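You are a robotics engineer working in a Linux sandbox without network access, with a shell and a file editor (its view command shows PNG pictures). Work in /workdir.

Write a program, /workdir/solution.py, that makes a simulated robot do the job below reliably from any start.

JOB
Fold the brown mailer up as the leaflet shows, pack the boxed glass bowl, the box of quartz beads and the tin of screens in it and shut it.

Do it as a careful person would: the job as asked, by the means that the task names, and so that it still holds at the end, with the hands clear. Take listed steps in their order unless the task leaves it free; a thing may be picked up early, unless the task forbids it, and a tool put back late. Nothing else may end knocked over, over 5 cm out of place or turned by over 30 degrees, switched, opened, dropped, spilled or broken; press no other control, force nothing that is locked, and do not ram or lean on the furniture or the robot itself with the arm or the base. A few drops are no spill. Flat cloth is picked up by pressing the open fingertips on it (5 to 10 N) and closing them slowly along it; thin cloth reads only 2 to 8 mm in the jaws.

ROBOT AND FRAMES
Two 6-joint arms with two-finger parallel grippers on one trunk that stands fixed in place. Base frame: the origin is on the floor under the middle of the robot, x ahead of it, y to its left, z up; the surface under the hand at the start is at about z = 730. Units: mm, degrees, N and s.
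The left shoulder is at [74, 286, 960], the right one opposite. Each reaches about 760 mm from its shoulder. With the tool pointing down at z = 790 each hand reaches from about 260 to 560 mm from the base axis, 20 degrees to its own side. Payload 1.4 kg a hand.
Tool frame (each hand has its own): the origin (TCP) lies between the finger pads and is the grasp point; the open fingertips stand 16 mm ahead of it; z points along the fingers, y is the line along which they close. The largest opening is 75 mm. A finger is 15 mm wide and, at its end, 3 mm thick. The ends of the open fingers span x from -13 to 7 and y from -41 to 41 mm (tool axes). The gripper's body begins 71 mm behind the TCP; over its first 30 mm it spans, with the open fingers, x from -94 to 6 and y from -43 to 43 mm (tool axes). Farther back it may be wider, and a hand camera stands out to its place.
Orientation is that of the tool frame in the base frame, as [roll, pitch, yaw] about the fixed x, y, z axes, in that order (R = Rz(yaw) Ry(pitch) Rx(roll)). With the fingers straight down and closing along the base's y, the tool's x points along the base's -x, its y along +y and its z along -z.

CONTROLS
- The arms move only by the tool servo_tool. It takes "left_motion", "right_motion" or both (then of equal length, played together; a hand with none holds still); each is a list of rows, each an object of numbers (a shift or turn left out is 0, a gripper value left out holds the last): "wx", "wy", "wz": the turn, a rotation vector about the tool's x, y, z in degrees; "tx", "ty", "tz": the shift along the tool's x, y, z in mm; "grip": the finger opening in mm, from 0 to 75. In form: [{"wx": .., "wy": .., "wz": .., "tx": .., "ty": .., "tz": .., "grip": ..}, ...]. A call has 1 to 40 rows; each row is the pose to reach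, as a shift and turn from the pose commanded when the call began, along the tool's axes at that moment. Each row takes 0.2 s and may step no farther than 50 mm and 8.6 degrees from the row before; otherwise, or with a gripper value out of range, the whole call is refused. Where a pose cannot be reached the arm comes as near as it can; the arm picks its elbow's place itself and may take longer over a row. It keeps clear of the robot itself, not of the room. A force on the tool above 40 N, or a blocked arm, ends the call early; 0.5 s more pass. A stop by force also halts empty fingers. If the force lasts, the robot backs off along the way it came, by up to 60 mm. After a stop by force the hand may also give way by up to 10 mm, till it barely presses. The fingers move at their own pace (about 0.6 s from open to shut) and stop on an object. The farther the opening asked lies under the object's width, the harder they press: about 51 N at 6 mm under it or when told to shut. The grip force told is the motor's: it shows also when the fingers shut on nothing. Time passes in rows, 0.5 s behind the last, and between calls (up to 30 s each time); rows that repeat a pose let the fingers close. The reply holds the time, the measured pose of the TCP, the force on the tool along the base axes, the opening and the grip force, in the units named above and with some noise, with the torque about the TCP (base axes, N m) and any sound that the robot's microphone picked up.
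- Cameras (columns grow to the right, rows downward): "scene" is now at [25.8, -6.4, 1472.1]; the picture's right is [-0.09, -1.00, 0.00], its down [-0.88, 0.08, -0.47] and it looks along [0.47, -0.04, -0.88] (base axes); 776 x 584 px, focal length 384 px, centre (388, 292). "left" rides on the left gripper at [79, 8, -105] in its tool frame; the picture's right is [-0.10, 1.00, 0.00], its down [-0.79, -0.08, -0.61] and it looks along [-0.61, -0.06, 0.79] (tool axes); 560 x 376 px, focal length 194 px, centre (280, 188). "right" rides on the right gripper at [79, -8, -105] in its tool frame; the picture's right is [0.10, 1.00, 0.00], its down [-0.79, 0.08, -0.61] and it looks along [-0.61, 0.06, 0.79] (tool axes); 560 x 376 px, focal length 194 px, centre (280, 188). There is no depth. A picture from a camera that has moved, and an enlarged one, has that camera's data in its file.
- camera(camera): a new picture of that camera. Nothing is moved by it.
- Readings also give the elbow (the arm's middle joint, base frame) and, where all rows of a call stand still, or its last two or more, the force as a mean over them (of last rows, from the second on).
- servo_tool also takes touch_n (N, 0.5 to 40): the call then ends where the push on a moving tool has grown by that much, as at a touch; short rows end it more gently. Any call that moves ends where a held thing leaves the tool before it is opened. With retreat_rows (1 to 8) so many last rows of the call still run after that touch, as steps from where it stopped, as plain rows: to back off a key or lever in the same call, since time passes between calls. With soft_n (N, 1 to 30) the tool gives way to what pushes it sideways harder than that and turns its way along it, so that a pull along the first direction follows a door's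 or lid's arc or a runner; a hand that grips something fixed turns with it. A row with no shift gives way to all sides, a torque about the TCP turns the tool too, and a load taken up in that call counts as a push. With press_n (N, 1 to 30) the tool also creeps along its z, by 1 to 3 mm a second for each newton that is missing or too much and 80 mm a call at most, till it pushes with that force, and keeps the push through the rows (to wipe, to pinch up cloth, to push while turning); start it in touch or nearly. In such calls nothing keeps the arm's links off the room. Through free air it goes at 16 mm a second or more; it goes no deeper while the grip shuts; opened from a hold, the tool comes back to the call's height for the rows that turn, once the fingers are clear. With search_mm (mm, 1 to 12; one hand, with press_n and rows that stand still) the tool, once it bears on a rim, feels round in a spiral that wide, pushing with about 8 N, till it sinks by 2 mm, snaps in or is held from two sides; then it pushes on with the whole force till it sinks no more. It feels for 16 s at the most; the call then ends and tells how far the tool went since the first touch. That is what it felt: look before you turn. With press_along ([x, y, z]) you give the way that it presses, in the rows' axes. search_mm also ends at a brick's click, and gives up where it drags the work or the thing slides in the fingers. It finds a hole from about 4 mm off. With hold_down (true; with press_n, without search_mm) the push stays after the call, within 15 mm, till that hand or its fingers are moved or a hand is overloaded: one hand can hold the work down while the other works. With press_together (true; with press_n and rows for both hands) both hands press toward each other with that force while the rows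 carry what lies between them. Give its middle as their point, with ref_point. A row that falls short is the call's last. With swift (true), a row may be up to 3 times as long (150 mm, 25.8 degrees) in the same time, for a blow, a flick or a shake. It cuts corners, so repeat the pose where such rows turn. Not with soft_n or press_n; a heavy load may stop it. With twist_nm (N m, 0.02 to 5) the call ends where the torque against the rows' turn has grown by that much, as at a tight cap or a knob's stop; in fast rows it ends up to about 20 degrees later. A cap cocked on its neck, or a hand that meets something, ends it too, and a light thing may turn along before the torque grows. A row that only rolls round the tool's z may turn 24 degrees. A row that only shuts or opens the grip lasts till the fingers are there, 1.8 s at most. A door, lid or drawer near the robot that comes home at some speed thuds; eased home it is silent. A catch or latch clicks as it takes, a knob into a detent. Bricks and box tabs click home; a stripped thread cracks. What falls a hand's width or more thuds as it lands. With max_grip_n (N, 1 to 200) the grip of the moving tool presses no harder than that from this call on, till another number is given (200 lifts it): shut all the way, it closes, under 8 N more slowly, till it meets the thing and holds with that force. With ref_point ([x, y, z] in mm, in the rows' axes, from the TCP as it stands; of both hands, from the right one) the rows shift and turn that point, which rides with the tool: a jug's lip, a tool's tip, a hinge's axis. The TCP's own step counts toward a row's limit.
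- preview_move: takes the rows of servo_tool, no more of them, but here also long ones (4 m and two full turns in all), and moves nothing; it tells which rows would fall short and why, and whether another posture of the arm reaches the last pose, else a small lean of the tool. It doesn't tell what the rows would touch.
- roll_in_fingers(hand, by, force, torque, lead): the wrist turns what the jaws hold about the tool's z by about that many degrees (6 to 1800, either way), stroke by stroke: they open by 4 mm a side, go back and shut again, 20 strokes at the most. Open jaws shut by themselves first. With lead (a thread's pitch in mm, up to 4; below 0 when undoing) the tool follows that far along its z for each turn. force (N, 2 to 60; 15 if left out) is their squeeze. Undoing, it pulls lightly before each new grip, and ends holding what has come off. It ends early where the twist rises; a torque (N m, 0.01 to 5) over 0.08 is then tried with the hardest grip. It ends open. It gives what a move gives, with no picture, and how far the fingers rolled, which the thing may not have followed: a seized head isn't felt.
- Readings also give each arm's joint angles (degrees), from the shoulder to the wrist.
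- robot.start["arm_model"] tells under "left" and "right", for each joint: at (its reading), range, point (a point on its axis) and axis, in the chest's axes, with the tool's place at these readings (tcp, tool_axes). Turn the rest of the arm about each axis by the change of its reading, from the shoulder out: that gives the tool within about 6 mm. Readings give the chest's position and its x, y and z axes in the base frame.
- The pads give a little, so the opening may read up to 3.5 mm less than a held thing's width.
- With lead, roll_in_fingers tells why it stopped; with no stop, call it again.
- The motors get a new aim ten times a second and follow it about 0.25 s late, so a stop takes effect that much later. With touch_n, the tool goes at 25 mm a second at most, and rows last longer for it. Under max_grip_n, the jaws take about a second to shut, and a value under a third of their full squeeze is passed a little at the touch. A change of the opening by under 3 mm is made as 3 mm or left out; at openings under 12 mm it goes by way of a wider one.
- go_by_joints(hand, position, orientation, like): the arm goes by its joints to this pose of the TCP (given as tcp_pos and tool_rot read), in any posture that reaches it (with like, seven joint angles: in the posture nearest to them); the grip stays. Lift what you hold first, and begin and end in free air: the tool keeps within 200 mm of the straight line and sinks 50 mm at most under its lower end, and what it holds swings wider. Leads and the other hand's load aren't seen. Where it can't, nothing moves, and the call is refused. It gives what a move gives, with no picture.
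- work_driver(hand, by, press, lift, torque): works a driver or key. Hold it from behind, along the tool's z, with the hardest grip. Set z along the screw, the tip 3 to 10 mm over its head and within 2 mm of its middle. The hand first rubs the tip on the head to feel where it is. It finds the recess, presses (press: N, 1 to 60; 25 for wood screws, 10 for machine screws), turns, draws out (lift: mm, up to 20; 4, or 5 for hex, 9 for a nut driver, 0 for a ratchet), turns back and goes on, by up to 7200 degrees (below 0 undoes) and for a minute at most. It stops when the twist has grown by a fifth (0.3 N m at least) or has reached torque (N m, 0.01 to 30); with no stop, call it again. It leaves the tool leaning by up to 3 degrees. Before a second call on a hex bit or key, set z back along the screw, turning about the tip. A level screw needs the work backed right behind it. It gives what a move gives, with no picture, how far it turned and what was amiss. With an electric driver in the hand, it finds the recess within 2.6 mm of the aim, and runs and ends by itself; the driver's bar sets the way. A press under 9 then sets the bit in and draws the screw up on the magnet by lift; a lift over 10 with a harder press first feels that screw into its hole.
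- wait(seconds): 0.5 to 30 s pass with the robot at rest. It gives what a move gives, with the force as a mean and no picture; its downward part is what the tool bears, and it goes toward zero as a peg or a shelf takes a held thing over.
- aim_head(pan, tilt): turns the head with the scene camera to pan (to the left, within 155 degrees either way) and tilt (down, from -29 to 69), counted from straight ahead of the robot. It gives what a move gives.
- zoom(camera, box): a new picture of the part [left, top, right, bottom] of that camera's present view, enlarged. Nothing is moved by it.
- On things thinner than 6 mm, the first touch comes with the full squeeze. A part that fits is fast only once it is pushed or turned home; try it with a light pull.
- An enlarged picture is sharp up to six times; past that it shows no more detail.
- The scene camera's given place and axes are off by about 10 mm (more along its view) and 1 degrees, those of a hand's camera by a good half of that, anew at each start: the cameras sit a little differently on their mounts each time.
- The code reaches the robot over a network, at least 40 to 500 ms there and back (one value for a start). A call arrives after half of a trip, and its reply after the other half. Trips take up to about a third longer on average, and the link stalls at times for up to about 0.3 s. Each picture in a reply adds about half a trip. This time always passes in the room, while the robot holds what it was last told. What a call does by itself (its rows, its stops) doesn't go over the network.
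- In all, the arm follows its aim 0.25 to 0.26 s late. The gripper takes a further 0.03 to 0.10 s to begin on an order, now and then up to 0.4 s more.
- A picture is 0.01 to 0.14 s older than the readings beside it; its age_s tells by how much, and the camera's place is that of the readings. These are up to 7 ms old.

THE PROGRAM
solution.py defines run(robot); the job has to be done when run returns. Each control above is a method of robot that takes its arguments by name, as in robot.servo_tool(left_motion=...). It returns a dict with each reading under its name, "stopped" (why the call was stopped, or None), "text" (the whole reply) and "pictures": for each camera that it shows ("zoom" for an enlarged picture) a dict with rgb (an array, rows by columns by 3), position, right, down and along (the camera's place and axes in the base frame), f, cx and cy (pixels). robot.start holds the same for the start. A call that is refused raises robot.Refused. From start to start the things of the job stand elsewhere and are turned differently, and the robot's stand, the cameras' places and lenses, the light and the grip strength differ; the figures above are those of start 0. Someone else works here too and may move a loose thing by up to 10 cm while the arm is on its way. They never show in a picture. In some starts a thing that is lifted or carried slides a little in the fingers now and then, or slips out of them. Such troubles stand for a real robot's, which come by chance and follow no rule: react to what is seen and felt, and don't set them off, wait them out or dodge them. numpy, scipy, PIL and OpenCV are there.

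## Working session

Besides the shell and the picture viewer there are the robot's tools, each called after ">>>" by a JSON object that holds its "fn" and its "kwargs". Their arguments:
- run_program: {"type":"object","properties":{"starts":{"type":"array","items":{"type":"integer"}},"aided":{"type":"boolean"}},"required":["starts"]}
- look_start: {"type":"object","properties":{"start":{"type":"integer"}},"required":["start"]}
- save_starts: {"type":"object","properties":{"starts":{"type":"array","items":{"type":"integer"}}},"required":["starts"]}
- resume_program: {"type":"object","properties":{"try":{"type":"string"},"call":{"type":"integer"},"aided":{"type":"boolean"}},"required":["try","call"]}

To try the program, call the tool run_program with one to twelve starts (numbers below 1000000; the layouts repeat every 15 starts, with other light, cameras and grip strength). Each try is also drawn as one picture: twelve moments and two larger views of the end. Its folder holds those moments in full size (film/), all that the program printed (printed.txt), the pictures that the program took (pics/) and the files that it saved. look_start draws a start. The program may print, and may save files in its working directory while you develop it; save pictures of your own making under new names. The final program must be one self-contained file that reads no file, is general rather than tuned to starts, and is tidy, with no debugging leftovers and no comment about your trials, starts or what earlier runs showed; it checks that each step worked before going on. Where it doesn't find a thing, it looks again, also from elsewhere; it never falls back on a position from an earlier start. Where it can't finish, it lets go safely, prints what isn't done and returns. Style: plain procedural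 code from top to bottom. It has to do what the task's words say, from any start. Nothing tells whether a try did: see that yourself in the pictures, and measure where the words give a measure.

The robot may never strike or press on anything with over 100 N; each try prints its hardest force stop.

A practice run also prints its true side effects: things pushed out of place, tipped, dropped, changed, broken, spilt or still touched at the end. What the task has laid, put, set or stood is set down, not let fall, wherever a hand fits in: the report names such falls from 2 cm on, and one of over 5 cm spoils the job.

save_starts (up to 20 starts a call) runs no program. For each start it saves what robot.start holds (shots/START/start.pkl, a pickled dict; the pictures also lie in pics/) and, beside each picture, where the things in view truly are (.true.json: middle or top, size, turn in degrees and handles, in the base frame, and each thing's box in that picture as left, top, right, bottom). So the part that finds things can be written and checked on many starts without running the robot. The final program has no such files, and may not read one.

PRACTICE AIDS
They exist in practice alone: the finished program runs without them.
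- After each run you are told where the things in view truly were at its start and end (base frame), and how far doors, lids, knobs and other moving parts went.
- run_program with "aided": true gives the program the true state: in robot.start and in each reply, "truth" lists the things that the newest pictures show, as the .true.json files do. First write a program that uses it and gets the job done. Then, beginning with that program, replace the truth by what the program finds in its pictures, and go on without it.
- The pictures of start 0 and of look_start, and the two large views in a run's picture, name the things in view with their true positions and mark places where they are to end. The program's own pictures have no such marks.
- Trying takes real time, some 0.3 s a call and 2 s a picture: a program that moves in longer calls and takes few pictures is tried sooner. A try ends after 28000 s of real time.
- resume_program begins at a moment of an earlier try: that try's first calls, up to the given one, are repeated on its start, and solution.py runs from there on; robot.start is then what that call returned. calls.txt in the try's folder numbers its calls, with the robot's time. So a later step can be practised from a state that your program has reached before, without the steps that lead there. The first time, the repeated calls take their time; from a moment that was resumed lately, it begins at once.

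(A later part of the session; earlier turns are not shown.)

>>> {"fn": "run_program", "kwargs": {"starts": [0], "aided": true}}

```text
start 0: the program ran to its end; ended at 260 s after 84 calls; force stops 1, the hardest at 57 N; side effects: spares mailer is still touched; post bowl is still touched; picture: runs/059_start0/film.png
truly, at the start (base frame, mm): brown mailer middle [441.0, 68.0, 731.0], turned -83.0 degrees; boxed glass bowl middle [322.0, -175.0, 742.0], turned 13.0 degrees; brown mailer inside top [445.0, 68.0, 733.0], turned -83.0 degrees; box of quartz beads middle [299.0, -296.0, 739.0], turned -43.0 degrees; tin of screens middle [421.0, -313.0, 739.0], turned -63.0 degrees; brown mailer front wall middle [349.0, 57.0, 731.0], turned to 0.0 degrees (shut 90.0, open 0.0); brown mailer right front ear middle [364.0, -65.0, 731.0], turned to -0.0 degrees (shut 90.0, open 0.0); brown mailer left front ear middle [336.0, 178.0, 731.0], turned to -0.0 degrees (shut 90.0, open 0.0); brown mailer right inner wall middle [464.0, -130.0, 731.0], turned to 0.0 degrees (shut 90.0, open 0.0); brown mailer right wall top middle [460.0, -96.0, 731.0], turned to 0.0 degrees (shut 90.0, open 0.0); brown mailer right outer wall middle [456.0, -62.0, 731.0], turned to 0.0 degrees (shut 90.0, open 0.0); brown mailer left outer wall middle [426.0, 197.0, 731.0], turned to 0.0 degrees (shut 90.0, open 0.0); brown mailer left wall top middle [422.0, 231.0, 731.0], turned to 0.0 degrees (shut 90.0, open 0.0); mailer leaflet middle [649.0, -285.0, 863.0], turned -90.0 degrees; brown mailer back wall middle [534.0, 78.0, 731.0], turned to -0.0 degrees (shut 90.0, open 0.0); brown mailer left inner wall middle [418.0, 265.0, 731.0], turned to 0.0 degrees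 (shut 90.0, open 0.0)
truly, at the end (base frame, mm): brown mailer middle [423.0, 143.0, 731.0], turned -90.0 degrees; boxed glass bowl middle [315.0, -139.0, 742.0], turned 8.0 degrees; brown mailer inside top [427.0, 143.0, 733.0], turned -90.0 degrees; box of quartz beads middle [299.0, -296.0, 739.0], turned -43.0 degrees; tin of screens middle [421.0, -313.0, 739.0], turned -63.0 degrees; brown mailer right front ear middle [334.0, 20.0, 741.0], turned to 0.7 degrees (shut 90.0, open 0.0); brown mailer front wall middle [332.0, 143.0, 741.0], turned to 18.0 degrees (shut 90.0, open 0.0); brown mailer right wall top middle [424.0, -22.0, 732.0], turned to -0.2 degrees (shut 90.0, open 0.0); brown mailer right inner wall middle [424.0, -56.0, 732.0], turned to 0.8 degrees (shut 90.0, open 0.0); brown mailer back wall middle [504.0, 143.0, 756.0], turned to 52.0 degrees (shut 90.0, open 0.0); brown mailer right outer wall middle [424.0, 13.0, 732.0], turned to 0.0 degrees (shut 90.0, open 0.0); brown mailer left outer wall middle [423.0, 273.0, 732.0], turned to 0.0 degrees (shut 90.0, open 0.0); brown mailer left front ear middle [332.0, 265.0, 741.0], turned to 0.0 degrees (shut 90.0, open 0.0); brown mailer left back ear middle [503.0, 266.0, 755.0], turned to -0.7 degrees (shut 90.0, open 0.0); brown mailer right back ear middle [504.0, 21.0, 755.0], turned to 0.1 degrees (shut 90.0, open 0.0); brown mailer left wall top middle [422.0, 308.0, 732.0], turned to 0.3 degrees (shut 90.0, open 0.0)
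truly, parts that move: brown mailer front wall turns from 90 (shut) to 0 (open) degrees: 0 at the start, 0 to 38.5 on the way, 18 at the end; brown mailer right front ear turns from 90 (shut) to 0 (open) degrees: -0 at the start, -0 to 0.7 on the way, 0.7 at the end; brown mailer left front ear turns from 90 (shut) to 0 (open) degrees: -0 at the start, -0 to 0.1 on the way, 0 at the end; brown mailer right inner wall turns from 90 (shut) to 0 (open) degrees: 0 at the start, 0 to 0.8 on the way, 0.8 at the end; brown mailer right wall top turns from 90 (shut) to 0 (open) degrees: 0 at the start, -0.7 to 0.3 on the way, -0.2 at the end; brown mailer right outer wall turns from 90 (shut) to 0 (open) degrees: 0 at the start, 0 to 2 on the way, 0 at the end; brown mailer left outer wall turns from 90 (shut) to 0 (open) degrees: 0 at the start, -0.1 to 1.3 on the way, 0 at the end; brown mailer left wall top turns from 90 (shut) to 0 (open) degrees: 0 at the start, 0 to 0.6 on the way, 0.3 at the end
(362, 150, 8) [366.  143.3   7.7]
2.0
hold l [ 7. 30.  1.] F [-3. -0. 14.] front=16 back=71 lid=4 box[373, 148, 731],9,0 
MOVED 52 [373, 148] 9 -> [379, 151] 12 ['front_wall:470', 'do:320', 'go:315']
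16.0 r [-109.  -77.   14.] F [-4. -1.  4.] back=69 box[379, 151, 731],12,0 
30 r [-103.  -77.   24.] F [-5. -1. -2.] front=26 box[380, 152, 731],13,0 
MOVED 54 [380, 152] 13 -> [383, 151] 14 ['front_wall:472', 'do:320', 'go:315']
60 r [-71. -72.  53.] F [ 1.  2. -2.] front=18 back=67 box[383, 151, 731],14,0 
90 r [-48. -73.  57.] F [-3. -2.  1.]  
120 r [-25. -74.  48.] F [-4. -2.  1.]  
135 r [-16. -77.  39.] F [-4. -2.  2.]  
146 r [ -6. -90.  22.] F [-4. -1.  2.]  
w r [ -6. -90.  22.] F [-2. -1.  1.]  
off r [ -89. -102.  104.] F [-0.  1. -1.]  
MOVED 69 [382, 151] 14 -> [422, 141] 0 ['main:517', 'back_over:447', 'go:315']
90 l [59. 59. 81.] F [1. 1. 0.] back=50 wingL=8 box[422, 141, 732],0,0 
120 l [12. 61. 71.] F [ 2.  0. -0.]  
135 l [-8. 63. 58.] F [2. 1. 0.]  
149 l [-33.  69.  40.] F [1. 0. 1.]  
held l [-33.  69.  40.] F [0. 0. 2.]  
off l [119. 170. 103.] F [-5. -2. -0.]  
STOP stopped in row 3 (right hand): the force on the tool passed its limit at 57 N (t
gave up stop
```

```bash
cd /workdir; wc -l dev/*.py; cat dev/base.py dev/model.py
```

```text
   91 dev/base.py
   41 dev/calib.py
   41 dev/dry.py
    6 dev/exp.py
   17 dev/exp_fc.py
   17 dev/geo0.py
   72 dev/geom.py
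   20 dev/kin.py
    6 dev/lg.py
    1 dev/lib.py
   81 dev/model.py
   11 dev/mont.py
  126 dev/motion.py
   42 dev/opt.py
  104 dev/seq.py
   21 dev/t_cal.py
   19 dev/t_cal2.py
   13 dev/t_col.py
   21 dev/t_col2.py
   24 dev/t_col3.py
   44 dev/t_err.py
   14 dev/t_k.py
   21 dev/t_lay.py
   10 dev/t_stiff.py
  863 total
import numpy as np, cv2, pickle, time, os
from scipy.spatial.transform import Rotation as Ro, Slerp
np.set_printoptions(precision=1,suppress=True,linewidth=200)
A=lambda *v: np.array(v,float)
def unit(v): v=np.asarray(v,float); return v/np.linalg.norm(v)
def rot(ax,deg): return Ro.from_rotvec(unit(ax)*np.radians(deg)).as_matrix()
def rpy(e): return Ro.from_euler('xyz',e,degrees=True).as_matrix()
def to_rpy(R): return Ro.from_matrix(R).as_euler('xyz',degrees=True).tolist()
def frame(z,x):
    z=unit(z); x=unit(np.asarray(x,float)-z*np.dot(x,z)); return np.array([x,np.cross(z,x),z]).T

# ---------------------------------------------------------------- arm model
BASE={'left':A(60,300,960),'right':A(60,-300,960)}
def ik(h,P,R):
    """joint angles q1,q2,q3,q4,q5,q6 and the margin to the nearest limit"""
    W=P-166.3*R[:,2]-44*R[:,0]-BASE[h]
    az=np.arctan2(W[1],W[0]); e=A(np.cos(az),np.sin(az),0); n=A(-e[1],e[0],0)
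    z=R[:,2]; f=unit(z-n*(z@n)); up=np.cross(f,n)
    pitch=np.degrees(np.arctan2(-f[2],f@e))
    Q=W-74*f-20*e; r,hh=Q@e,Q[2]; d=np.hypot(r,hh); L1,L2=264,np.hypot(245,60)
    c=(d*d-L1*L1-L2*L2)/(2*L1*L2); b=np.arccos(np.clip(c,-1,1))
    q2=np.degrees(np.arctan2(r,hh)-np.arctan2(L2*np.sin(b),L1+L2*np.cos(b)))
    q3=np.degrees(b+np.arctan2(60,245)); q4=(90+pitch-q2-q3+180)%360-180
    q5=np.degrees(np.arcsin(z@n)); q6=np.degrees(np.arctan2(R[:,0]@np.cross(z,-up),R[:,0]@-up))
    q=A(np.degrees(az),q2,q3,q4,q5,q6)
    m=min(118-q2,q2+88,175-q3,88-abs(q4),88-abs(q5),118-abs(q6),(L1+L2-d)/2)
    return q,m

S={'cmd':{}, 'r':None, 'robot':None}
HANDS=('left','right')
def read(h): r=S['r']; return A(*r[h+'_tcp_pos']),rpy(r[h+'_tool_rot'])
def call(name,**kw):
    r=getattr(S['robot'],name)(**kw)
    if 'left_tcp_pos' in r: S['r']=r
    return r
def begin(robot):
    S['robot']=robot; S['r']=robot.start
    if 'left_tcp_pos' not in robot.start: call('wait',seconds=0.5)
    for h in HANDS: S['cmd'][h]=read(h)
def jump(h,P,R):
    r=call('go_by_joints',hand=h,position=[float(v) for v in P],orientation=to_rpy(R)); S['cmd'][h]=(A(*P),R); return r
def densify(paths,step,turn):
    n=len(next(iter(paths.values()))); out={h:[] for h in paths}; last={h:S['cmd'][h] for h in paths}
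    for i in range(n):
        k=1
        for h in paths:
            P,R=paths[h][i][:2]; k=max(k,np.linalg.norm(P-last[h][0])/step,np.degrees(Ro.from_matrix(last[h][1].T@R).magnitude())/turn)
        k=int(np.ceil(k-1e-6))
        for h in paths:
            P,R=paths[h][i][:2]; g=paths[h][i][2] if len(paths[h][i])>2 else None; P0,R0=last[h]; w=Ro.from_matrix(R0.T@R).as_rotvec()
            out[h]+=[(P0+(P-P0)*j/k,R0@Ro.from_rotvec(w*j/k).as_matrix(),g) for j in range(1,k+1)]; last[h]=(P,R)
    return out
def rows(h,path):
    P0,R0=S['cmd'][h]; o=[]
    for P,R,g in path:
        d=dict(zip(('tx','ty','tz','wx','wy','wz'),map(float,[*(R0.T@(P-P0)),*Ro.from_matrix(R0.T@R).as_rotvec(degrees=True)])))
        if g is not None: d['grip']=float(g)
        o.append(d)
    return o
def move(paths,step=30,turn=8,**kw):
    d=densify(paths,step,turn); n=len(next(iter(d.values())))
    for i in range(0,n,40):
        r=call('servo_tool',**{h+'_motion':rows(h,d[h][i:i+40]) for h in d},**kw)
        for h in d: S['cmd'][h]=d[h][i:i+40][-1][:2]
        if r['stopped']:
            print('STOP',r['stopped'][:80])
            for h in d: S['cmd'][h]=read(h)
            if 'touch_n' not in kw: raise Done('stop')
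            break
    return r
def zoom_at(P,mm,cam=None,name='scene'):
    cam=cam or S['cam']
    q=np.array([cam['right'],cam['down'],cam['along']])@(np.array(P)-cam['position'])
    u,v=q[:2]/q[2]*cam['f']+[cam['cx'],cam['cy']]; w=mm*cam['f']/q[2]
    return call('zoom',camera=name,box=[u-w,v-w*.752,u+w,v+w*.752])
def extra(r):
    return ' | '.join(l for l in r['text'].split('\n') if not l.startswith(('left_','right_','chest','head','clock','left joints','right joints')))
def angles(r):
    return {t['name'][13:]:t['now'] for t in r.get('truth',[]) if 'now' in t and abs(t['now'])>0.4}
def box_truth(r):
    for t in r.get('truth',[]):
        if t['name']=='brown mailer': return [int(v) for v in t['centre']],int(t['yaw']),t['tilt']
def say(tag,h):
    r=S['r']; P,R=read(h); Pc,Rc=S['cmd'][h]
    print(tag,h[0],P,'e',P-Pc,'F',A(*r[h+'_ft_force']),extra(r),angles(r),box_truth(r))
LOG=[]
_call=call
def call(name,**kw):
    r=_call(name,**kw)
    LOG.append((name,{k:v for k,v in kw.items()},{k:v for k,v in r.items() if k!='pictures'},dict(S['cmd']))); return r
def dump(): pickle.dump(LOG,open('log.pkl','wb'))

# ---------------------------------------------------------------- the mailer
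from scipy.optimize import least_squares
from scipy.ndimage import map_coordinates
TABLE=730.0; MID=1.5
def _mirror(half): return half+[(x,-y) for x,y in half[::-1]]
# name: parent, hinge point, direction from the hinge into the panel, outline
PANELS={'base':(None,None,None,_mirror([(-61.5,98),(61.5,98)])),
 'front':('base',(-61.5,0),(-1,0),_mirror([(-113.5,0),(-116.6,7.4),(-124.3,10.9),(-124.3,95),(-61.5,95)])),
 'back':('base',(61.5,0),(1,0),_mirror([(61.5,95),(124.5,95)])),
 'lid':('back',(124.5,0),(1,0),_mirror([(124.5,87.4),(244,87.4)])),
 'tuck':('lid',(244,0),(1,0),_mirror([(244,82.5),(280.2,82),(289,80.6),(295.1,76.2),(300,69),(301.9,60.4)]))}
for _s,_n in ((1,'L'),(-1,'R')):
    _f=lambda pts:[(x,_s*y) for x,y in pts]
    _ear=[(122,95),(120.3,127),(106.5,152),(68.5,152),(64.8,148.2),(64.8,95)]
    PANELS.update({'fear'+_n:('front',(0,95*_s),(0,_s),_f([(-x,y) for x,y in _ear])),
     'bear'+_n:('back',(0,95*_s),(0,_s),_f(_ear)),
     'outer'+_n:('base',(0,98*_s),(0,_s),_f([(-62.7,98),(-62.7,161.5),(62.7,161.5),(62.7,98)])),
     'top'+_n:('outer'+_n,(0,161.5*_s),(0,_s),_f([(-58.8,161.5),(-58.5,168.3),(58.5,168.3),(58.8,161.5)])),
     'inner'+_n:('top'+_n,(0,168.3*_s),(0,_s),_f([(-58.5,168.3),(-55.6,228.5),(55.6,228.5),(58.5,168.3)])),
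     'wing'+_n:('lid',(0,87.4*_s),(0,_s),_f([(127,87.4),(130.4,100.6),(139.7,113.5),(157.1,128.5),(178.2,140.8),(218.3,140.8),(236.7,87.4)]))})
SLOTS=[[(a*19.7,b*89.4),(a*19.7,b*94),(a*44.8,b*94),(a*44.8,b*89.4)] for a in (1,-1) for b in (1,-1)]
def rigid(R=np.eye(3),t=(0,0,0)): T=np.eye(4); T[:3,:3]=R; T[:3,3]=t; return T
def put(T,p): return np.asarray(p,float)@T[:3,:3].T+T[:3,3]
def box_frame(x,y,yaw): return rigid(rot((0,0,1),yaw),(x,y,TABLE))
def fold(ang):
    T={}
    for n,(par,p,d,_) in PANELS.items():
        if par is None: T[n]=np.eye(4); continue
        R=rot((d[1],-d[0],0),ang.get(n,0)); c=A(*p,MID); T[n]=T[par]@rigid(R,c-R@c)
    return T
def inside(poly,p): return cv2.pointPolygonTest(np.float32(poly),(float(p[0]),float(p[1])),False)>0
def cut_edges(step=4):
    """points on the cut edges: panel, point, outward normal"""
    out=[]
    for n,poly,sign in [(n,v[3],1) for n,v in PANELS.items()]+[('base',s,-1) for s in SLOTS]:
        for a,b in zip(poly,poly[1:]+poly[:1]):
            a,b=A(*a),A(*b); L=np.linalg.norm(b-a)
            if L<6: continue
            nr=A(b[1]-a[1],a[0]-b[0])/L
            if inside(poly,(a+b)/2+nr*.3)==(sign>0): nr=-nr
            k=max(1,int(L/step))
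            for t in (np.arange(k)+.5)/k:
                p=a+(b-a)*t
                if sign<0 or not any(inside(v[3],p+nr*.6) for v in PANELS.values()): out.append((n,p,nr))
    return out
EDGES=cut_edges()
def flat_outline():
    E=[(p,nr) for n,p,nr in EDGES if not any(inside(v[3],p+nr*4.2) for v in PANELS.values())]
    return np.array([[*p,3] for p,_ in E]),np.array([[*nr,0] for _,nr in E])
FLAT=flat_outline()
# ---------------------------------------------------------------- cameras
def cam_pose(pic): return rigid(np.array([pic['right'],pic['down'],pic['along']]).T,pic['position'])
def project(pic,T,P):
    q=(np.asarray(P,float)-T[:3,3])@T[:3,:3]
    return q[...,:2]/np.maximum(q[...,2:],1)*pic['f']+[pic['cx']-.5,pic['cy']-.5]
def card_image(pic):
    g=cv2.GaussianBlur(pic['rgb'].astype('f4'),(0,0),.8); return g[...,0]-g[...,2],g
def nudge(T,d,about): R=Ro.from_rotvec(np.radians(d[3:6])).as_matrix(); return rigid(R,about-R@about+d[:3])@T
def find_edges(img,uv,nrm,reach):
    """offset along each normal where card gives way to the mat"""
    c,g=img; s=np.arange(-reach-3,reach+3.01,.5); xy=uv[:,None]+s[None,:,None]*nrm[:,None]
    smp=lambda im:map_coordinates(im,[xy[...,1],xy[...,0]],order=1,cval=np.nan)
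    v=smp(c); d=np.nan_to_num(v[:,:-2]-v[:,2:]); d[:,:5]=0; d[:,-5:]=0
    i=np.clip(d.argmax(1),5,d.shape[1]-6); k=np.arange(len(i)); a,b,cc=d[k,i-1],d[k,i],d[k,i+1]
    off=s[i+1]+.25*(a-cc)/np.minimum(a-2*b+cc,-1e-3)
    r,gr=smp(g[...,0]),smp(g[...,1]); j=np.minimum(i+8,len(s)-1)
    ok=(b>4)&(b>=a)&(b>=cc)&(gr[k,j]>r[k,j]*1.12)&(r[k,i-5]>gr[k,i-5]*1.03)
    return off,ok
def fit_camera(pic,T,P,N,reaches=(16,10,6,3,3)):
    img=card_image(pic); h,w=img[0].shape; c=P.mean(0)
    for reach in reaches:
        uv=project(pic,T,P); t=project(pic,T,P+np.cross(N,(0,0,1)))-uv; nr=np.c_[t[:,1],-t[:,0]]
        nr/=np.linalg.norm(nr,axis=1)[:,None]+1e-9; nr*=np.sign(((project(pic,T,P+N)-uv)*nr).sum(1))[:,None]
        off,ok=find_edges(img,uv,nr,reach); ok&=((P-T[:3,3])@T[:3,2]>20)
        if ok.sum()<30: return T,0,9,None
        tg=(uv+off[:,None]*nr)[ok]
        f=lambda d:np.r_[((project(pic,nudge(T,d,c),P[ok])-tg)*nr[ok]).sum(1),d*.01]
        r=least_squares(f,np.zeros(6),loss='cauchy',f_scale=reach/6); T=nudge(T,r.x,c)
    e=r.fun[:-6]; good=np.abs(e)<1
    return T,good.sum(),np.sqrt(np.mean(e[good]**2)),(np.flatnonzero(ok),e,tg,nr[ok],r.jac)
```

```bash
cd /workdir; cat dev/calib.py dev/geom.py dev/motion.py
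```

```text
# ---------------------------------------------------------------- the arms' errors
def joint_axes(h,T):
    R=T[:3,:3]; W=put(T,(-44,0,-166.3)); q,_=ik(h,T[:3,3],R); az,sh=np.radians(q[:2])
    e=A(np.cos(az),np.sin(az),0); n=A(-e[1],e[0],0); Z=A(0,0,1); f=unit(R[:,2]-n*(R[:,2]@n)); S0=BASE[h]+20*e
    return [(Z,BASE[h]),(n,S0),(n,S0+264*(np.sin(sh)*e+np.cos(sh)*Z)),(n,W-74*f),(np.cross(f,n),W),(R[:,2],W)]
def sag(h,T,ax):
    p=[a[1] for a in ax]; W=p[4]
    loads=[(1.47,(p[1]+p[2])/2,1),(0.98,(p[2]+p[3])/2,2),(0.47,(p[3]+W)/2,3),(0.4,W,4),(0.7,put(T,(-36,0,-96)),5)]
    return A(0,.03,.06,.36,1.15,0)*[sum(np.cross(c-o,A(0,0,-9.81e-3*m))@a for m,c,k in loads if k>=j) for j,(a,o) in enumerate(ax)]
def true_tool(h,T,err,ax=None,sg=None):
    ax=ax or joint_axes(h,T); dq=err[:6]+(sag(h,T,ax) if sg is None else sg)
    for (a,p),d in zip(ax[::-1],dq[::-1]):
        R=cv2.Rodrigues(a*np.radians(d))[0]; T=rigid(R,p-R@p)@T
    return nudge(T,err[6:12],BASE[h])
def mount(pic,T,err): M=np.linalg.inv(T)@cam_pose(pic); return M@nudge(np.eye(4),err[12:18],np.zeros(3))
def true_camera(h,T,pic,err): return true_tool(h,T,err)@mount(pic,T,err)
def read_for(h,T,err):
    C=T
    for _ in range(3): C=T@np.linalg.inv(true_tool(h,C,err))@C
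    return C
ERR_SPREAD=A(1,1,1,2,2,3, 4,4,4,.7,1,.7, 4,4,12,1,1,1)
TIP_SEEN=A(5.5,0,16)
def find_tip(pics):
    g=np.max([card_image(p)[0] for p in pics],axis=0)[130:200,255:305]
    g=cv2.resize(g,None,fx=8,fy=8,interpolation=cv2.INTER_CUBIC)
    dark=g<(np.median(g[:80])+np.percentile(g[-120:,170:230],50))/2
    _,lab=cv2.connectedComponents(dark.astype('u1')); blob=lab==np.bincount(lab[-1][lab[-1]>0]).argmax()
    top=np.flatnonzero(blob.any(1))[0]; col=np.nonzero(blob[top+8:top+32])[1].mean()
    return A(255+(col+.5)/8-.5,130+top/8-.5)
def fit_errors(h,views,tip,pic):
    """views: (read tool pose, picture, camera pose found in the picture)"""
    pre=[(T,joint_axes(h,T)) for T,_,_ in views]; pre=[(T,ax,sag(h,T,ax)) for T,ax in pre]
    def res(err):
        o=[err/ERR_SPREAD*.6]
        for (T,ax,sg),(_,p,C) in zip(pre,views):
            M=mount(p,T,err); G=true_tool(h,T,err,ax,sg); D=C@np.linalg.inv(G@M); tp=put(G,(0,0,16))
            o+=[put(D,tp)-tp,5*np.degrees(cv2.Rodrigues(D[:3,:3])[0].ravel())]
        if tip is not None: o.append((project(pic,M,TIP_SEEN)-tip)*[2,1.5])
        return np.concatenate(o)
    r=least_squares(res,np.zeros(18),loss='soft_l1'); return r.x,r.fun[18:18+6*len(views)].reshape(-1,6)
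# offline geometry checks (not part of the solution)
from scipy.spatial.distance import cdist
import functools
@functools.lru_cache(None)
def hand_balls(w,side):
    o=[]
    for z in (14,10,6,1,-4,-10,-17,-25,-33,-42,-52,-62):
        t=np.interp(z,[-71,-60,-12,16],[27,27,7,2.6]); r=min(t/2,7); x0=np.interp(z,[-71,-55,-40,16],[-94,-94,-55,-6])
        for x in np.linspace(x0+r,7-r,int((7-x0)/max(r*1.6,4))+2):
            for s in (1,-1):
                for y in {w/2+r,w/2+t-r}: o.append((x,s*y,z,r))
    for x in np.linspace(-86,-2,7):
        for y in np.linspace(-35,35,6): o.append((x,y,-79,9))
    o+=[(-44,0,z,31) for z in (-110,-130,-150)]+[(-88,0,-93,9)]+[(x,0,-122,6) for x in range(-10,80,10)]
    o+=[(83+a,8*side+b,-115,14) for a in (-7,7) for b in (-9,9)]
    return np.array(o)
def arm_balls(h,T,w):
    b=hand_balls(round(w),1 if h=='left' else -1); R=T[:3,:3]; q,_=ik(h,T[:3,3],R); az,sh=np.radians(q[:2]); e=A(np.cos(az),np.sin(az),0); n=A(-e[1],e[0],0)
    f=unit(R[:,2]-n*(R[:,2]@n)); u=np.cross(f,n); W=put(T,(-44,0,-166.3)); J=W-74*f; E=BASE[h]+20*e+264*(np.sin(sh)*e+np.cos(sh)*A(0,0,1))
    ex=[(*(J+f*(-27+102*t)+u*(10+61*t)),32) for t in np.linspace(0,1,5)]+[(*(J+52*f),41)]+[(*(J+(E-J)*t),30) for t in np.linspace(0,1,9)]
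    return np.r_[np.c_[put(T,b[:,:3]),b[:,3]],ex]
def arm_gap(TL,wl,TR,wr):
    a,b=arm_balls('left',TL,wl),arm_balls('right',TR,wr); return (cdist(a[:,:3],b[:,:3])-a[:,3:]-b[:,3]).min()
def poly_dist(poly,p):
    a=np.array(poly,float); b=np.roll(a,-1,0); d=b-a; t=np.clip(((p[:,None]-a)*d).sum(-1)/((d*d).sum(-1)+1e-9),0,1)
    D=np.linalg.norm(p[:,None]-a-t[...,None]*d,axis=-1).min(1)
    y=p[:,1:2]; cr=((a[:,1]>y)!=(b[:,1]>y))&(p[:,:1]<a[:,0]+d[:,0]*(y-a[:,1])/np.where(d[:,1]==0,1e-9,d[:,1]))
    return np.where(cr.sum(1)%2,0,D)
def card_gaps(h,B,T,w,ang,skip_tip=0):
    b=arm_balls(h,B@T,w); P=put(np.linalg.inv(B),b[:,:3]); k=np.linalg.norm(P-put(T,(0,0,16)),axis=1)>skip_tip; P,r=P[k],b[k,3]; o={'table':(P[:,2]-r).min()}
    for n,F in fold(ang).items():
        q=put(np.linalg.inv(F),P); o[n]=(np.hypot(poly_dist(PANELS[n][3],q[:,:2]),np.maximum(abs(q[:,2]-1.5)-1.5,0))-r).min()
    return o
def check(tag,B,ang,near=8,**hands):
    s=tag
    for h,(T,w,*_) in hands.items():
        G=B@T; q,m=ik(h,G[:3,3],G[:3,:3]); g=card_gaps(h,B,T,w,ang)
        s+=f' | {h[0]} m{m:.0f} q{q[3]:.0f},{q[4]:.0f},{q[5]:.0f} '+' '.join(f'{k}{v:.0f}' for k,v in g.items() if v<near)
    if len(hands)==2: s+=f" | gap {arm_gap(B@hands['left'][0],hands['left'][1],B@hands['right'][0],hands['right'][1]):.0f}"
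    print(s)
def draw(B,ang,views=((0,-1,.0),(-1,0,0),(0,0,1),(-.6,-.5,.6)),**hands):
    tiles=[]
    for v in views:
        v=unit(v); r=unit(np.cross((0,0,1),v)) if abs(v[2])<.99 else A(0,-1,0); u=np.cross(v,r); im=np.full((330,380,3),255,'u1'); it=[]
        px=lambda P:np.int32(np.c_[190+(P-A(0,0,90))@r*.65,175-(P-A(0,0,90))@u*.65])
        for h,(T,w,*_) in hands.items():
            b=arm_balls(h,B@T,w); P=put(np.linalg.inv(B),b[:,:3])
            for p,rr in zip(P,b[:,3]): it.append((p@v,'c',px(p[None])[0],rr,(200,80,80) if h=='left' else (80,80,200)))
        for n,F in fold(ang).items(): P=put(F,[(*p,1.5) for p in PANELS[n][3]]); it.append((1e3,'p',px(P),0,0))
        for d,k,p,rr,c in sorted(it,key=lambda t:t[0]):
            if k=='c': cv2.circle(im,tuple(map(int,p)),max(1,int(rr*.65)),c,-1); cv2.circle(im,tuple(map(int,p)),max(1,int(rr*.65)),tuple(x*.7 for x in c),1)
            else: cv2.polylines(im,[p],True,(0,130,0),1)
        tiles.append(im)
    return np.hstack(tiles)
def show(*ims): cv2.imwrite('/tmp/a.png',np.vstack(ims)[...,::-1])

def sweep(tag,Bs,frames,near=6):
    """frames: list of (angles, {hand: pose}); prints the worst margins over frames and box poses"""
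    o={}
    def low(k,v,where):
        if k not in o or v<o[k][0]: o[k]=(v,where)
    for j,b in enumerate(Bs):
        B=box_frame(*b)
        for i,(a,hands) in enumerate(frames):
            for h,(T,w,*_) in hands.items():
                G=B@T; q,m=ik(h,G[:3,3],G[:3,:3]); k='q4' if abs(88-abs(q[3])-m)<.01 else 'q5' if abs(88-abs(q[4])-m)<.01 else 'q6' if abs(118-abs(q[5])-m)<.01 else 'reach'
                low(h[0]+':'+k,m-10,(j,i)); bl=arm_balls(h,G,w)
                low(h[0]+':body',(np.hypot(np.maximum(bl[:,0]-150,0),np.maximum(bl[:,2]-893,0))-bl[:,3]).min()-15,(j,i))
                if j==0:
                    for n,v in card_gaps(h,B,T,w,a,14).items(): low(h[0]+':'+n,v,(j,i))
            if len(hands)==2: low('gap',arm_gap(B@hands['left'][0],hands['left'][1],B@hands['right'][0],hands['right'][1])-12,(j,i))
    print(tag,*[f'{k}={v:.0f}@{w[0]},{w[1]}' for k,(v,w) in o.items() if v<near])

# ---------------------------------------------------------------- true poses
def sind(a): return np.sin(np.radians(a))
def cosd(a): return np.cos(np.radians(a))
def read_T(h): P,R=read(h); return rigid(R,P)
def now(h): return true_tool(h,read_T(h),S['err'][h])
def here(h): return np.linalg.inv(S['B'])@now(h)
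def tool(p,z,x,off=(0,0,16)):
    R=frame(z,x); return rigid(R,A(*p)-R@A(*off))
def pose(p,z,x,w=0,out=None,F=None,deep=0):
    """fingertip at p (with `out`: the inner face of the finger on that side); F is the push it gives"""
    off=A(0,0 if out is None else np.sign(frame(z,x)[:,1]@A(*out))*w/2,16-deep)
    return tool(p,z,x,off),w,off,F
GIVE=np.degrees(1/A(270,300,300,18,14.4,10.8))+A(0,.03,.06,.36,1.15,0)
def cmd_of(h,T,off=None,F=None):
    C=read_for(h,S['B']@T,S['err'][h])
    if F is not None:
        ax=joint_axes(h,C); tp=put(C,off); F=S['B'][:3,:3]@A(*F)
        for (a,p),g in zip(ax[::-1],GIVE[::-1]):
            R=cv2.Rodrigues(a*np.radians(g*(a@np.cross(tp-p,F))/1000))[0]; C=rigid(R,p-R@p)@C
    return C[:3,3],C[:3,:3]
def go(left=None,right=None,**kw):
    paths={}
    for h,L in (('left',left),('right',right)):
        if L is None: continue
        L=L if isinstance(L,list) else [L]
        paths[h]=[(*cmd_of(h,T,off,F),w) for T,w,off,F in L]; S['off',h]=L[-1][2]
        m=min((ik(h,P,R)[::-1] for P,R,_ in paths[h]),key=lambda t:t[0])
        if m[0]<3: print('MARGIN',h,round(m[0]),m[1].round())
    r=move(paths,**kw)
    for h in paths:
        for k in r:
            if k.startswith(h+' hand out of reach'): print('SHORT',h,r[k]); S['cmd'][h]=read(h)
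    return r
def do(h,L,**kw): return go(**{h:L},**kw)
def fk(h,q):
    az,q2,q3,q4,q5,q6=q; e=A(cosd(az),sind(az),0); n=A(-e[1],e[0],0); Z=A(0,0,1); d=lambda a:sind(a)*e+cosd(a)*Z
    f=d(q2+q3+q4); W=BASE[h]+20*e+264*d(q2)+np.hypot(245,60)*d(q2+q3-np.degrees(np.arctan2(60,245)))+74*f
    up=np.cross(f,n); z=cosd(q5)*f+sind(q5)*n; x=-cosd(q6)*up-sind(q6)*np.cross(z,up); R=np.array([x,np.cross(z,x),z]).T
    return W+166.3*z+44*x,R
def swing(h,P,R,w=None):
    """by the joints, in rows"""
    a,b=ik(h,*S['cmd'][h])[0],ik(h,P,R)[0]; n=int(np.abs(b-a).max()/6)+2
    return move({h:[(*fk(h,a+(b-a)*t),w) for t in np.linspace(0,1,n)[1:]]},step=45)
def clear(h,Ts,tag,w=0):
    S.setdefault('ang',{}).update(true_angles()); o={}
    for i,T in enumerate(Ts):
        g=card_gaps(h,S['B'],T,w,S['ang'],22); g['arm']=arm_gap(*[v for k in HANDS for v in ((S['B']@T if k==h else now(k)),S['r'][k+'_width'])])-8
        for k,v in g.items():
            if v<4 and v<o.get(k,(9,))[0]: o[k]=(v,i)
    if o: print('NEAR',tag,h,len(LOG),[f.name for f in traceback.extract_stack() if f.filename.endswith('solution.py')][2:-1],*[f'{k}={v:.0f}@{i}/{len(Ts)}' for k,(v,i) in o.items()])
NAMES={'front wall':'front','back wall':'back','lid':'lid','tuck flap':'tuck'}
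for _h,_n in (('left','L'),('right','R')): NAMES.update({f'{_h} {k}':v+_n for k,v in (('front ear','fear'),('back ear','bear'),('outer wall','outer'),('wall top','top'),('inner wall','inner'),('lid wing','wing'))})
def true_angles(): return {NAMES[t['name'][13:]]:t['now'] for t in S['r'].get('truth',[]) if 'now' in t and t['name'][13:] in NAMES}
def hop(h,p):
    P,R=cmd_of(h,p[0]); a,b=ik(h,*S['cmd'][h])[0],ik(h,P,R)[0]
    clear(h,[np.linalg.inv(S['B'])@true_tool(h,rigid(*fk(h,a+(b-a)*t)[::-1]),S['err'][h]) for t in np.linspace(0,1,12)[1:]],'hop',p[1])
    return swing(h,P,R,p[1])
PARK={'left':(A(230,540,1000),rpy([180,0,-130])),'right':(A(230,-540,1000),rpy([180,0,130]))}
def park(h): swing(h,*PARK[h])
def shift(h,d,w=None):
    P,R=read(h); return move({h:[(P+S['B'][:3,:3]@A(*d),R,w)]})
def tip(h): return put(here(h),S['off',h])
SHORT={'left':'L','right':'R','front':'f','back':'b','wall':'','ear':'e','outer':'o','inner':'i','top':'t','lid':'lid','wing':'w','tuck':'tuck','flap':''}
def tell(tag,h):
    r=S['r']; last=S.setdefault('told',{}); ch={k:v for k,v in S['ang'].items() if abs(v-last.get(k,0))>1.4}; last.update(ch)
    b=box_truth(r); bb='' if b==S.get('toldb') or not b else f'box{b[0]},{b[1]+90},{b[2]}'; S['toldb']=b or S.get('toldb')
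    print(tag,h[0],tip(h).round(),'F',(S['B'][:3,:3].T@A(*r[h+'_ft_force'])).round(),*[f'{k}={v:.0f}' for k,v in ch.items()],bb,' '.join(l[:90] for l in extra(r).split(' | ') if l and not l.startswith(('stops so','right hand out','left hand out'))))
def truth_frame():
    t={t['name']:t for t in S['r']['truth']}
    if 'brown mailer' not in t: return S['B']
    m=t['brown mailer']; pts=[((0,0),m['centre'])]+[(p,t['brown mailer '+n]['pivot']) for n,p in (('front wall',(-61.5,0)),('back wall',(61.5,0)),('left outer wall',(0,98)),('right outer wall',(0,-98))) if 'brown mailer '+n in t]
    f=lambda v:np.r_[np.ravel([put(box_frame(*v),(*p,0))[:2]-q[:2] for p,q in pts]),(v[2]-m['yaw']-90+180)%360-180]
    return box_frame(*least_squares(f,[*m['centre'][:2],m['yaw']+90]).x)
def ang(n): return S['ang'].get(NAMES.get(n,n),0)
def setup(robot,s=0,B=(441,68,7)):
    begin(robot); S['err']=pickle.load(open(f'/workdir/runs/009_start{s}/err.pkl','rb')); S['B']=box_frame(*B); S['B']=truth_frame()
    S['cam']=pickle.load(open(f'/workdir/shots/{s}/start.pkl','rb'))['pictures']['scene']
def lp(p,az,tilt,spin,w=0,out=None,F=None,deep=0,edge=0):
    """the hand stands toward az from the tip, tilted so far from the vertical; spin is where its camera points"""
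    R=rot((-sind(az),cosd(az),0),tilt); R=frame(R@A(0,0,-1),R@A(cosd(spin),sind(spin),0))
    off=A(edge,0 if out is None else np.sign(R[:,1]@A(*out))*w/2,16-deep)
    return rigid(R,A(*p)-R@off),w,off,F
def on(panel,a,p,d=0):
    """a point of the flat blank where the fold takes it, d off its outer face"""
    return put(fold(a)[panel],(p[0],p[1],-d))
def where(B): return A(*B[:2,3],np.degrees(np.arctan2(B[1,0],B[0,0])))
def both(f): return {h:f(s) for h,s in (('left',1),('right',-1))}
def ramp(t,*pairs): return np.interp(t,pairs[0::2],pairs[1::2])
def drag(goal,N=8,mu=.7,tilt=0):
    S['B']=truth_frame(); D=lambda s,z,F=None:lp((-20,s*135,z),s*100,tilt,180-s*(60 if tilt else 20),0,F=F)
    a=where(S['B']); hop('left',D(1,50)); hop('right',D(-1,50)); go(**both(lambda s:[D(s,10),D(s,3,(0,0,-N))]),step=8)
    paths={h:[] for h in HANDS}; B0,B1=S['B'],box_frame(*goal)
    for t in np.linspace(0,1,12):
        S['B']=box_frame(*(a+(A(*goal)-a)*t))
        for h,s in (('left',1),('right',-1)):
            v=S['B'][:3,:3].T@unit(put(B1,(-20,s*130,0))-put(B0,(-20,s*130,0)))
            T,w,off,F=D(s,3,v*N*mu+(0,0,-N)); paths[h].append((*cmd_of(h,T,off,F),w))
    move(paths,step=8); go(**both(lambda s:[D(s,3,(0,0,-N/2)),D(s,8),D(s,50)]),step=5); S['B']=truth_frame(); print(goal,where(S['B']))
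def lowest(p,az,tilt,spin,w=0,F=None):
    """like lp, with the fingertips' lowest corner at p"""
    R=lp(p,az,tilt,spin)[0][:3,:3]; off=A(-np.sign(R[2,0])*5*min(1,abs(R[2,0])*10)+.5,-np.sign(R[2,1])*(w/2+2)*min(1,abs(R[2,1])*10),16)
    return rigid(R,A(*p)-R@off),w,off,F
def hold(h,p,az,tilt,spin,N=14,w=0):
    H=lambda z,F=None:lowest((*p,z),az,tilt,spin,w,F)
    hop(h,H(70)); do(h,[H(12),H(3)]); do(h,H(3,(0,0,-N)),step=5); S['held',h]=H; S['weight',h]=N; clear(h,[H(3)[0]],'hold')
def unhold(h,z=60):
    H=S['held',h]; do(h,[H(5),H(10)],step=5); do(h,H(z))
import traceback
_call2=call
def call(name,**kw):
    r=_call2(name,**kw); S.setdefault('ang',{}).update(true_angles()); b=box_truth(r); o=S.get('seenb')
    if b:
        if o and (np.hypot(b[0][0]-o[0][0],b[0][1]-o[0][1])>2.5 or abs(b[1]-o[1])>1.5) and S.get('loud'):
            print('MOVED',len(LOG),o[0][:2],o[1]+90,'->',b[0][:2],b[1]+90,[f'{f.name}:{f.lineno}' for f in traceback.extract_stack()[:-2] if f.filename.endswith('solution.py')][-3:])
        S['seenb']=b
    return r
class Done(Exception): pass
def run(robot):
    try: main(robot)
    except Done as e: print('gave up',e)
    dump()
def grasp(T,p,az,w,deep=0,flip=1,F=None,d=1.5):
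    """jaws astride a panel with frame T, the tips at its point p, the hand standing toward az in the panel's plane"""
    z=-A(cosd(az),sind(az),0); R=T[:3,:3]@frame(z,flip*A(-sind(az),cosd(az),0)); off=A(0,0,16-deep)
    return rigid(R,put(T,(*p,d))-R@off),w,off,F
```

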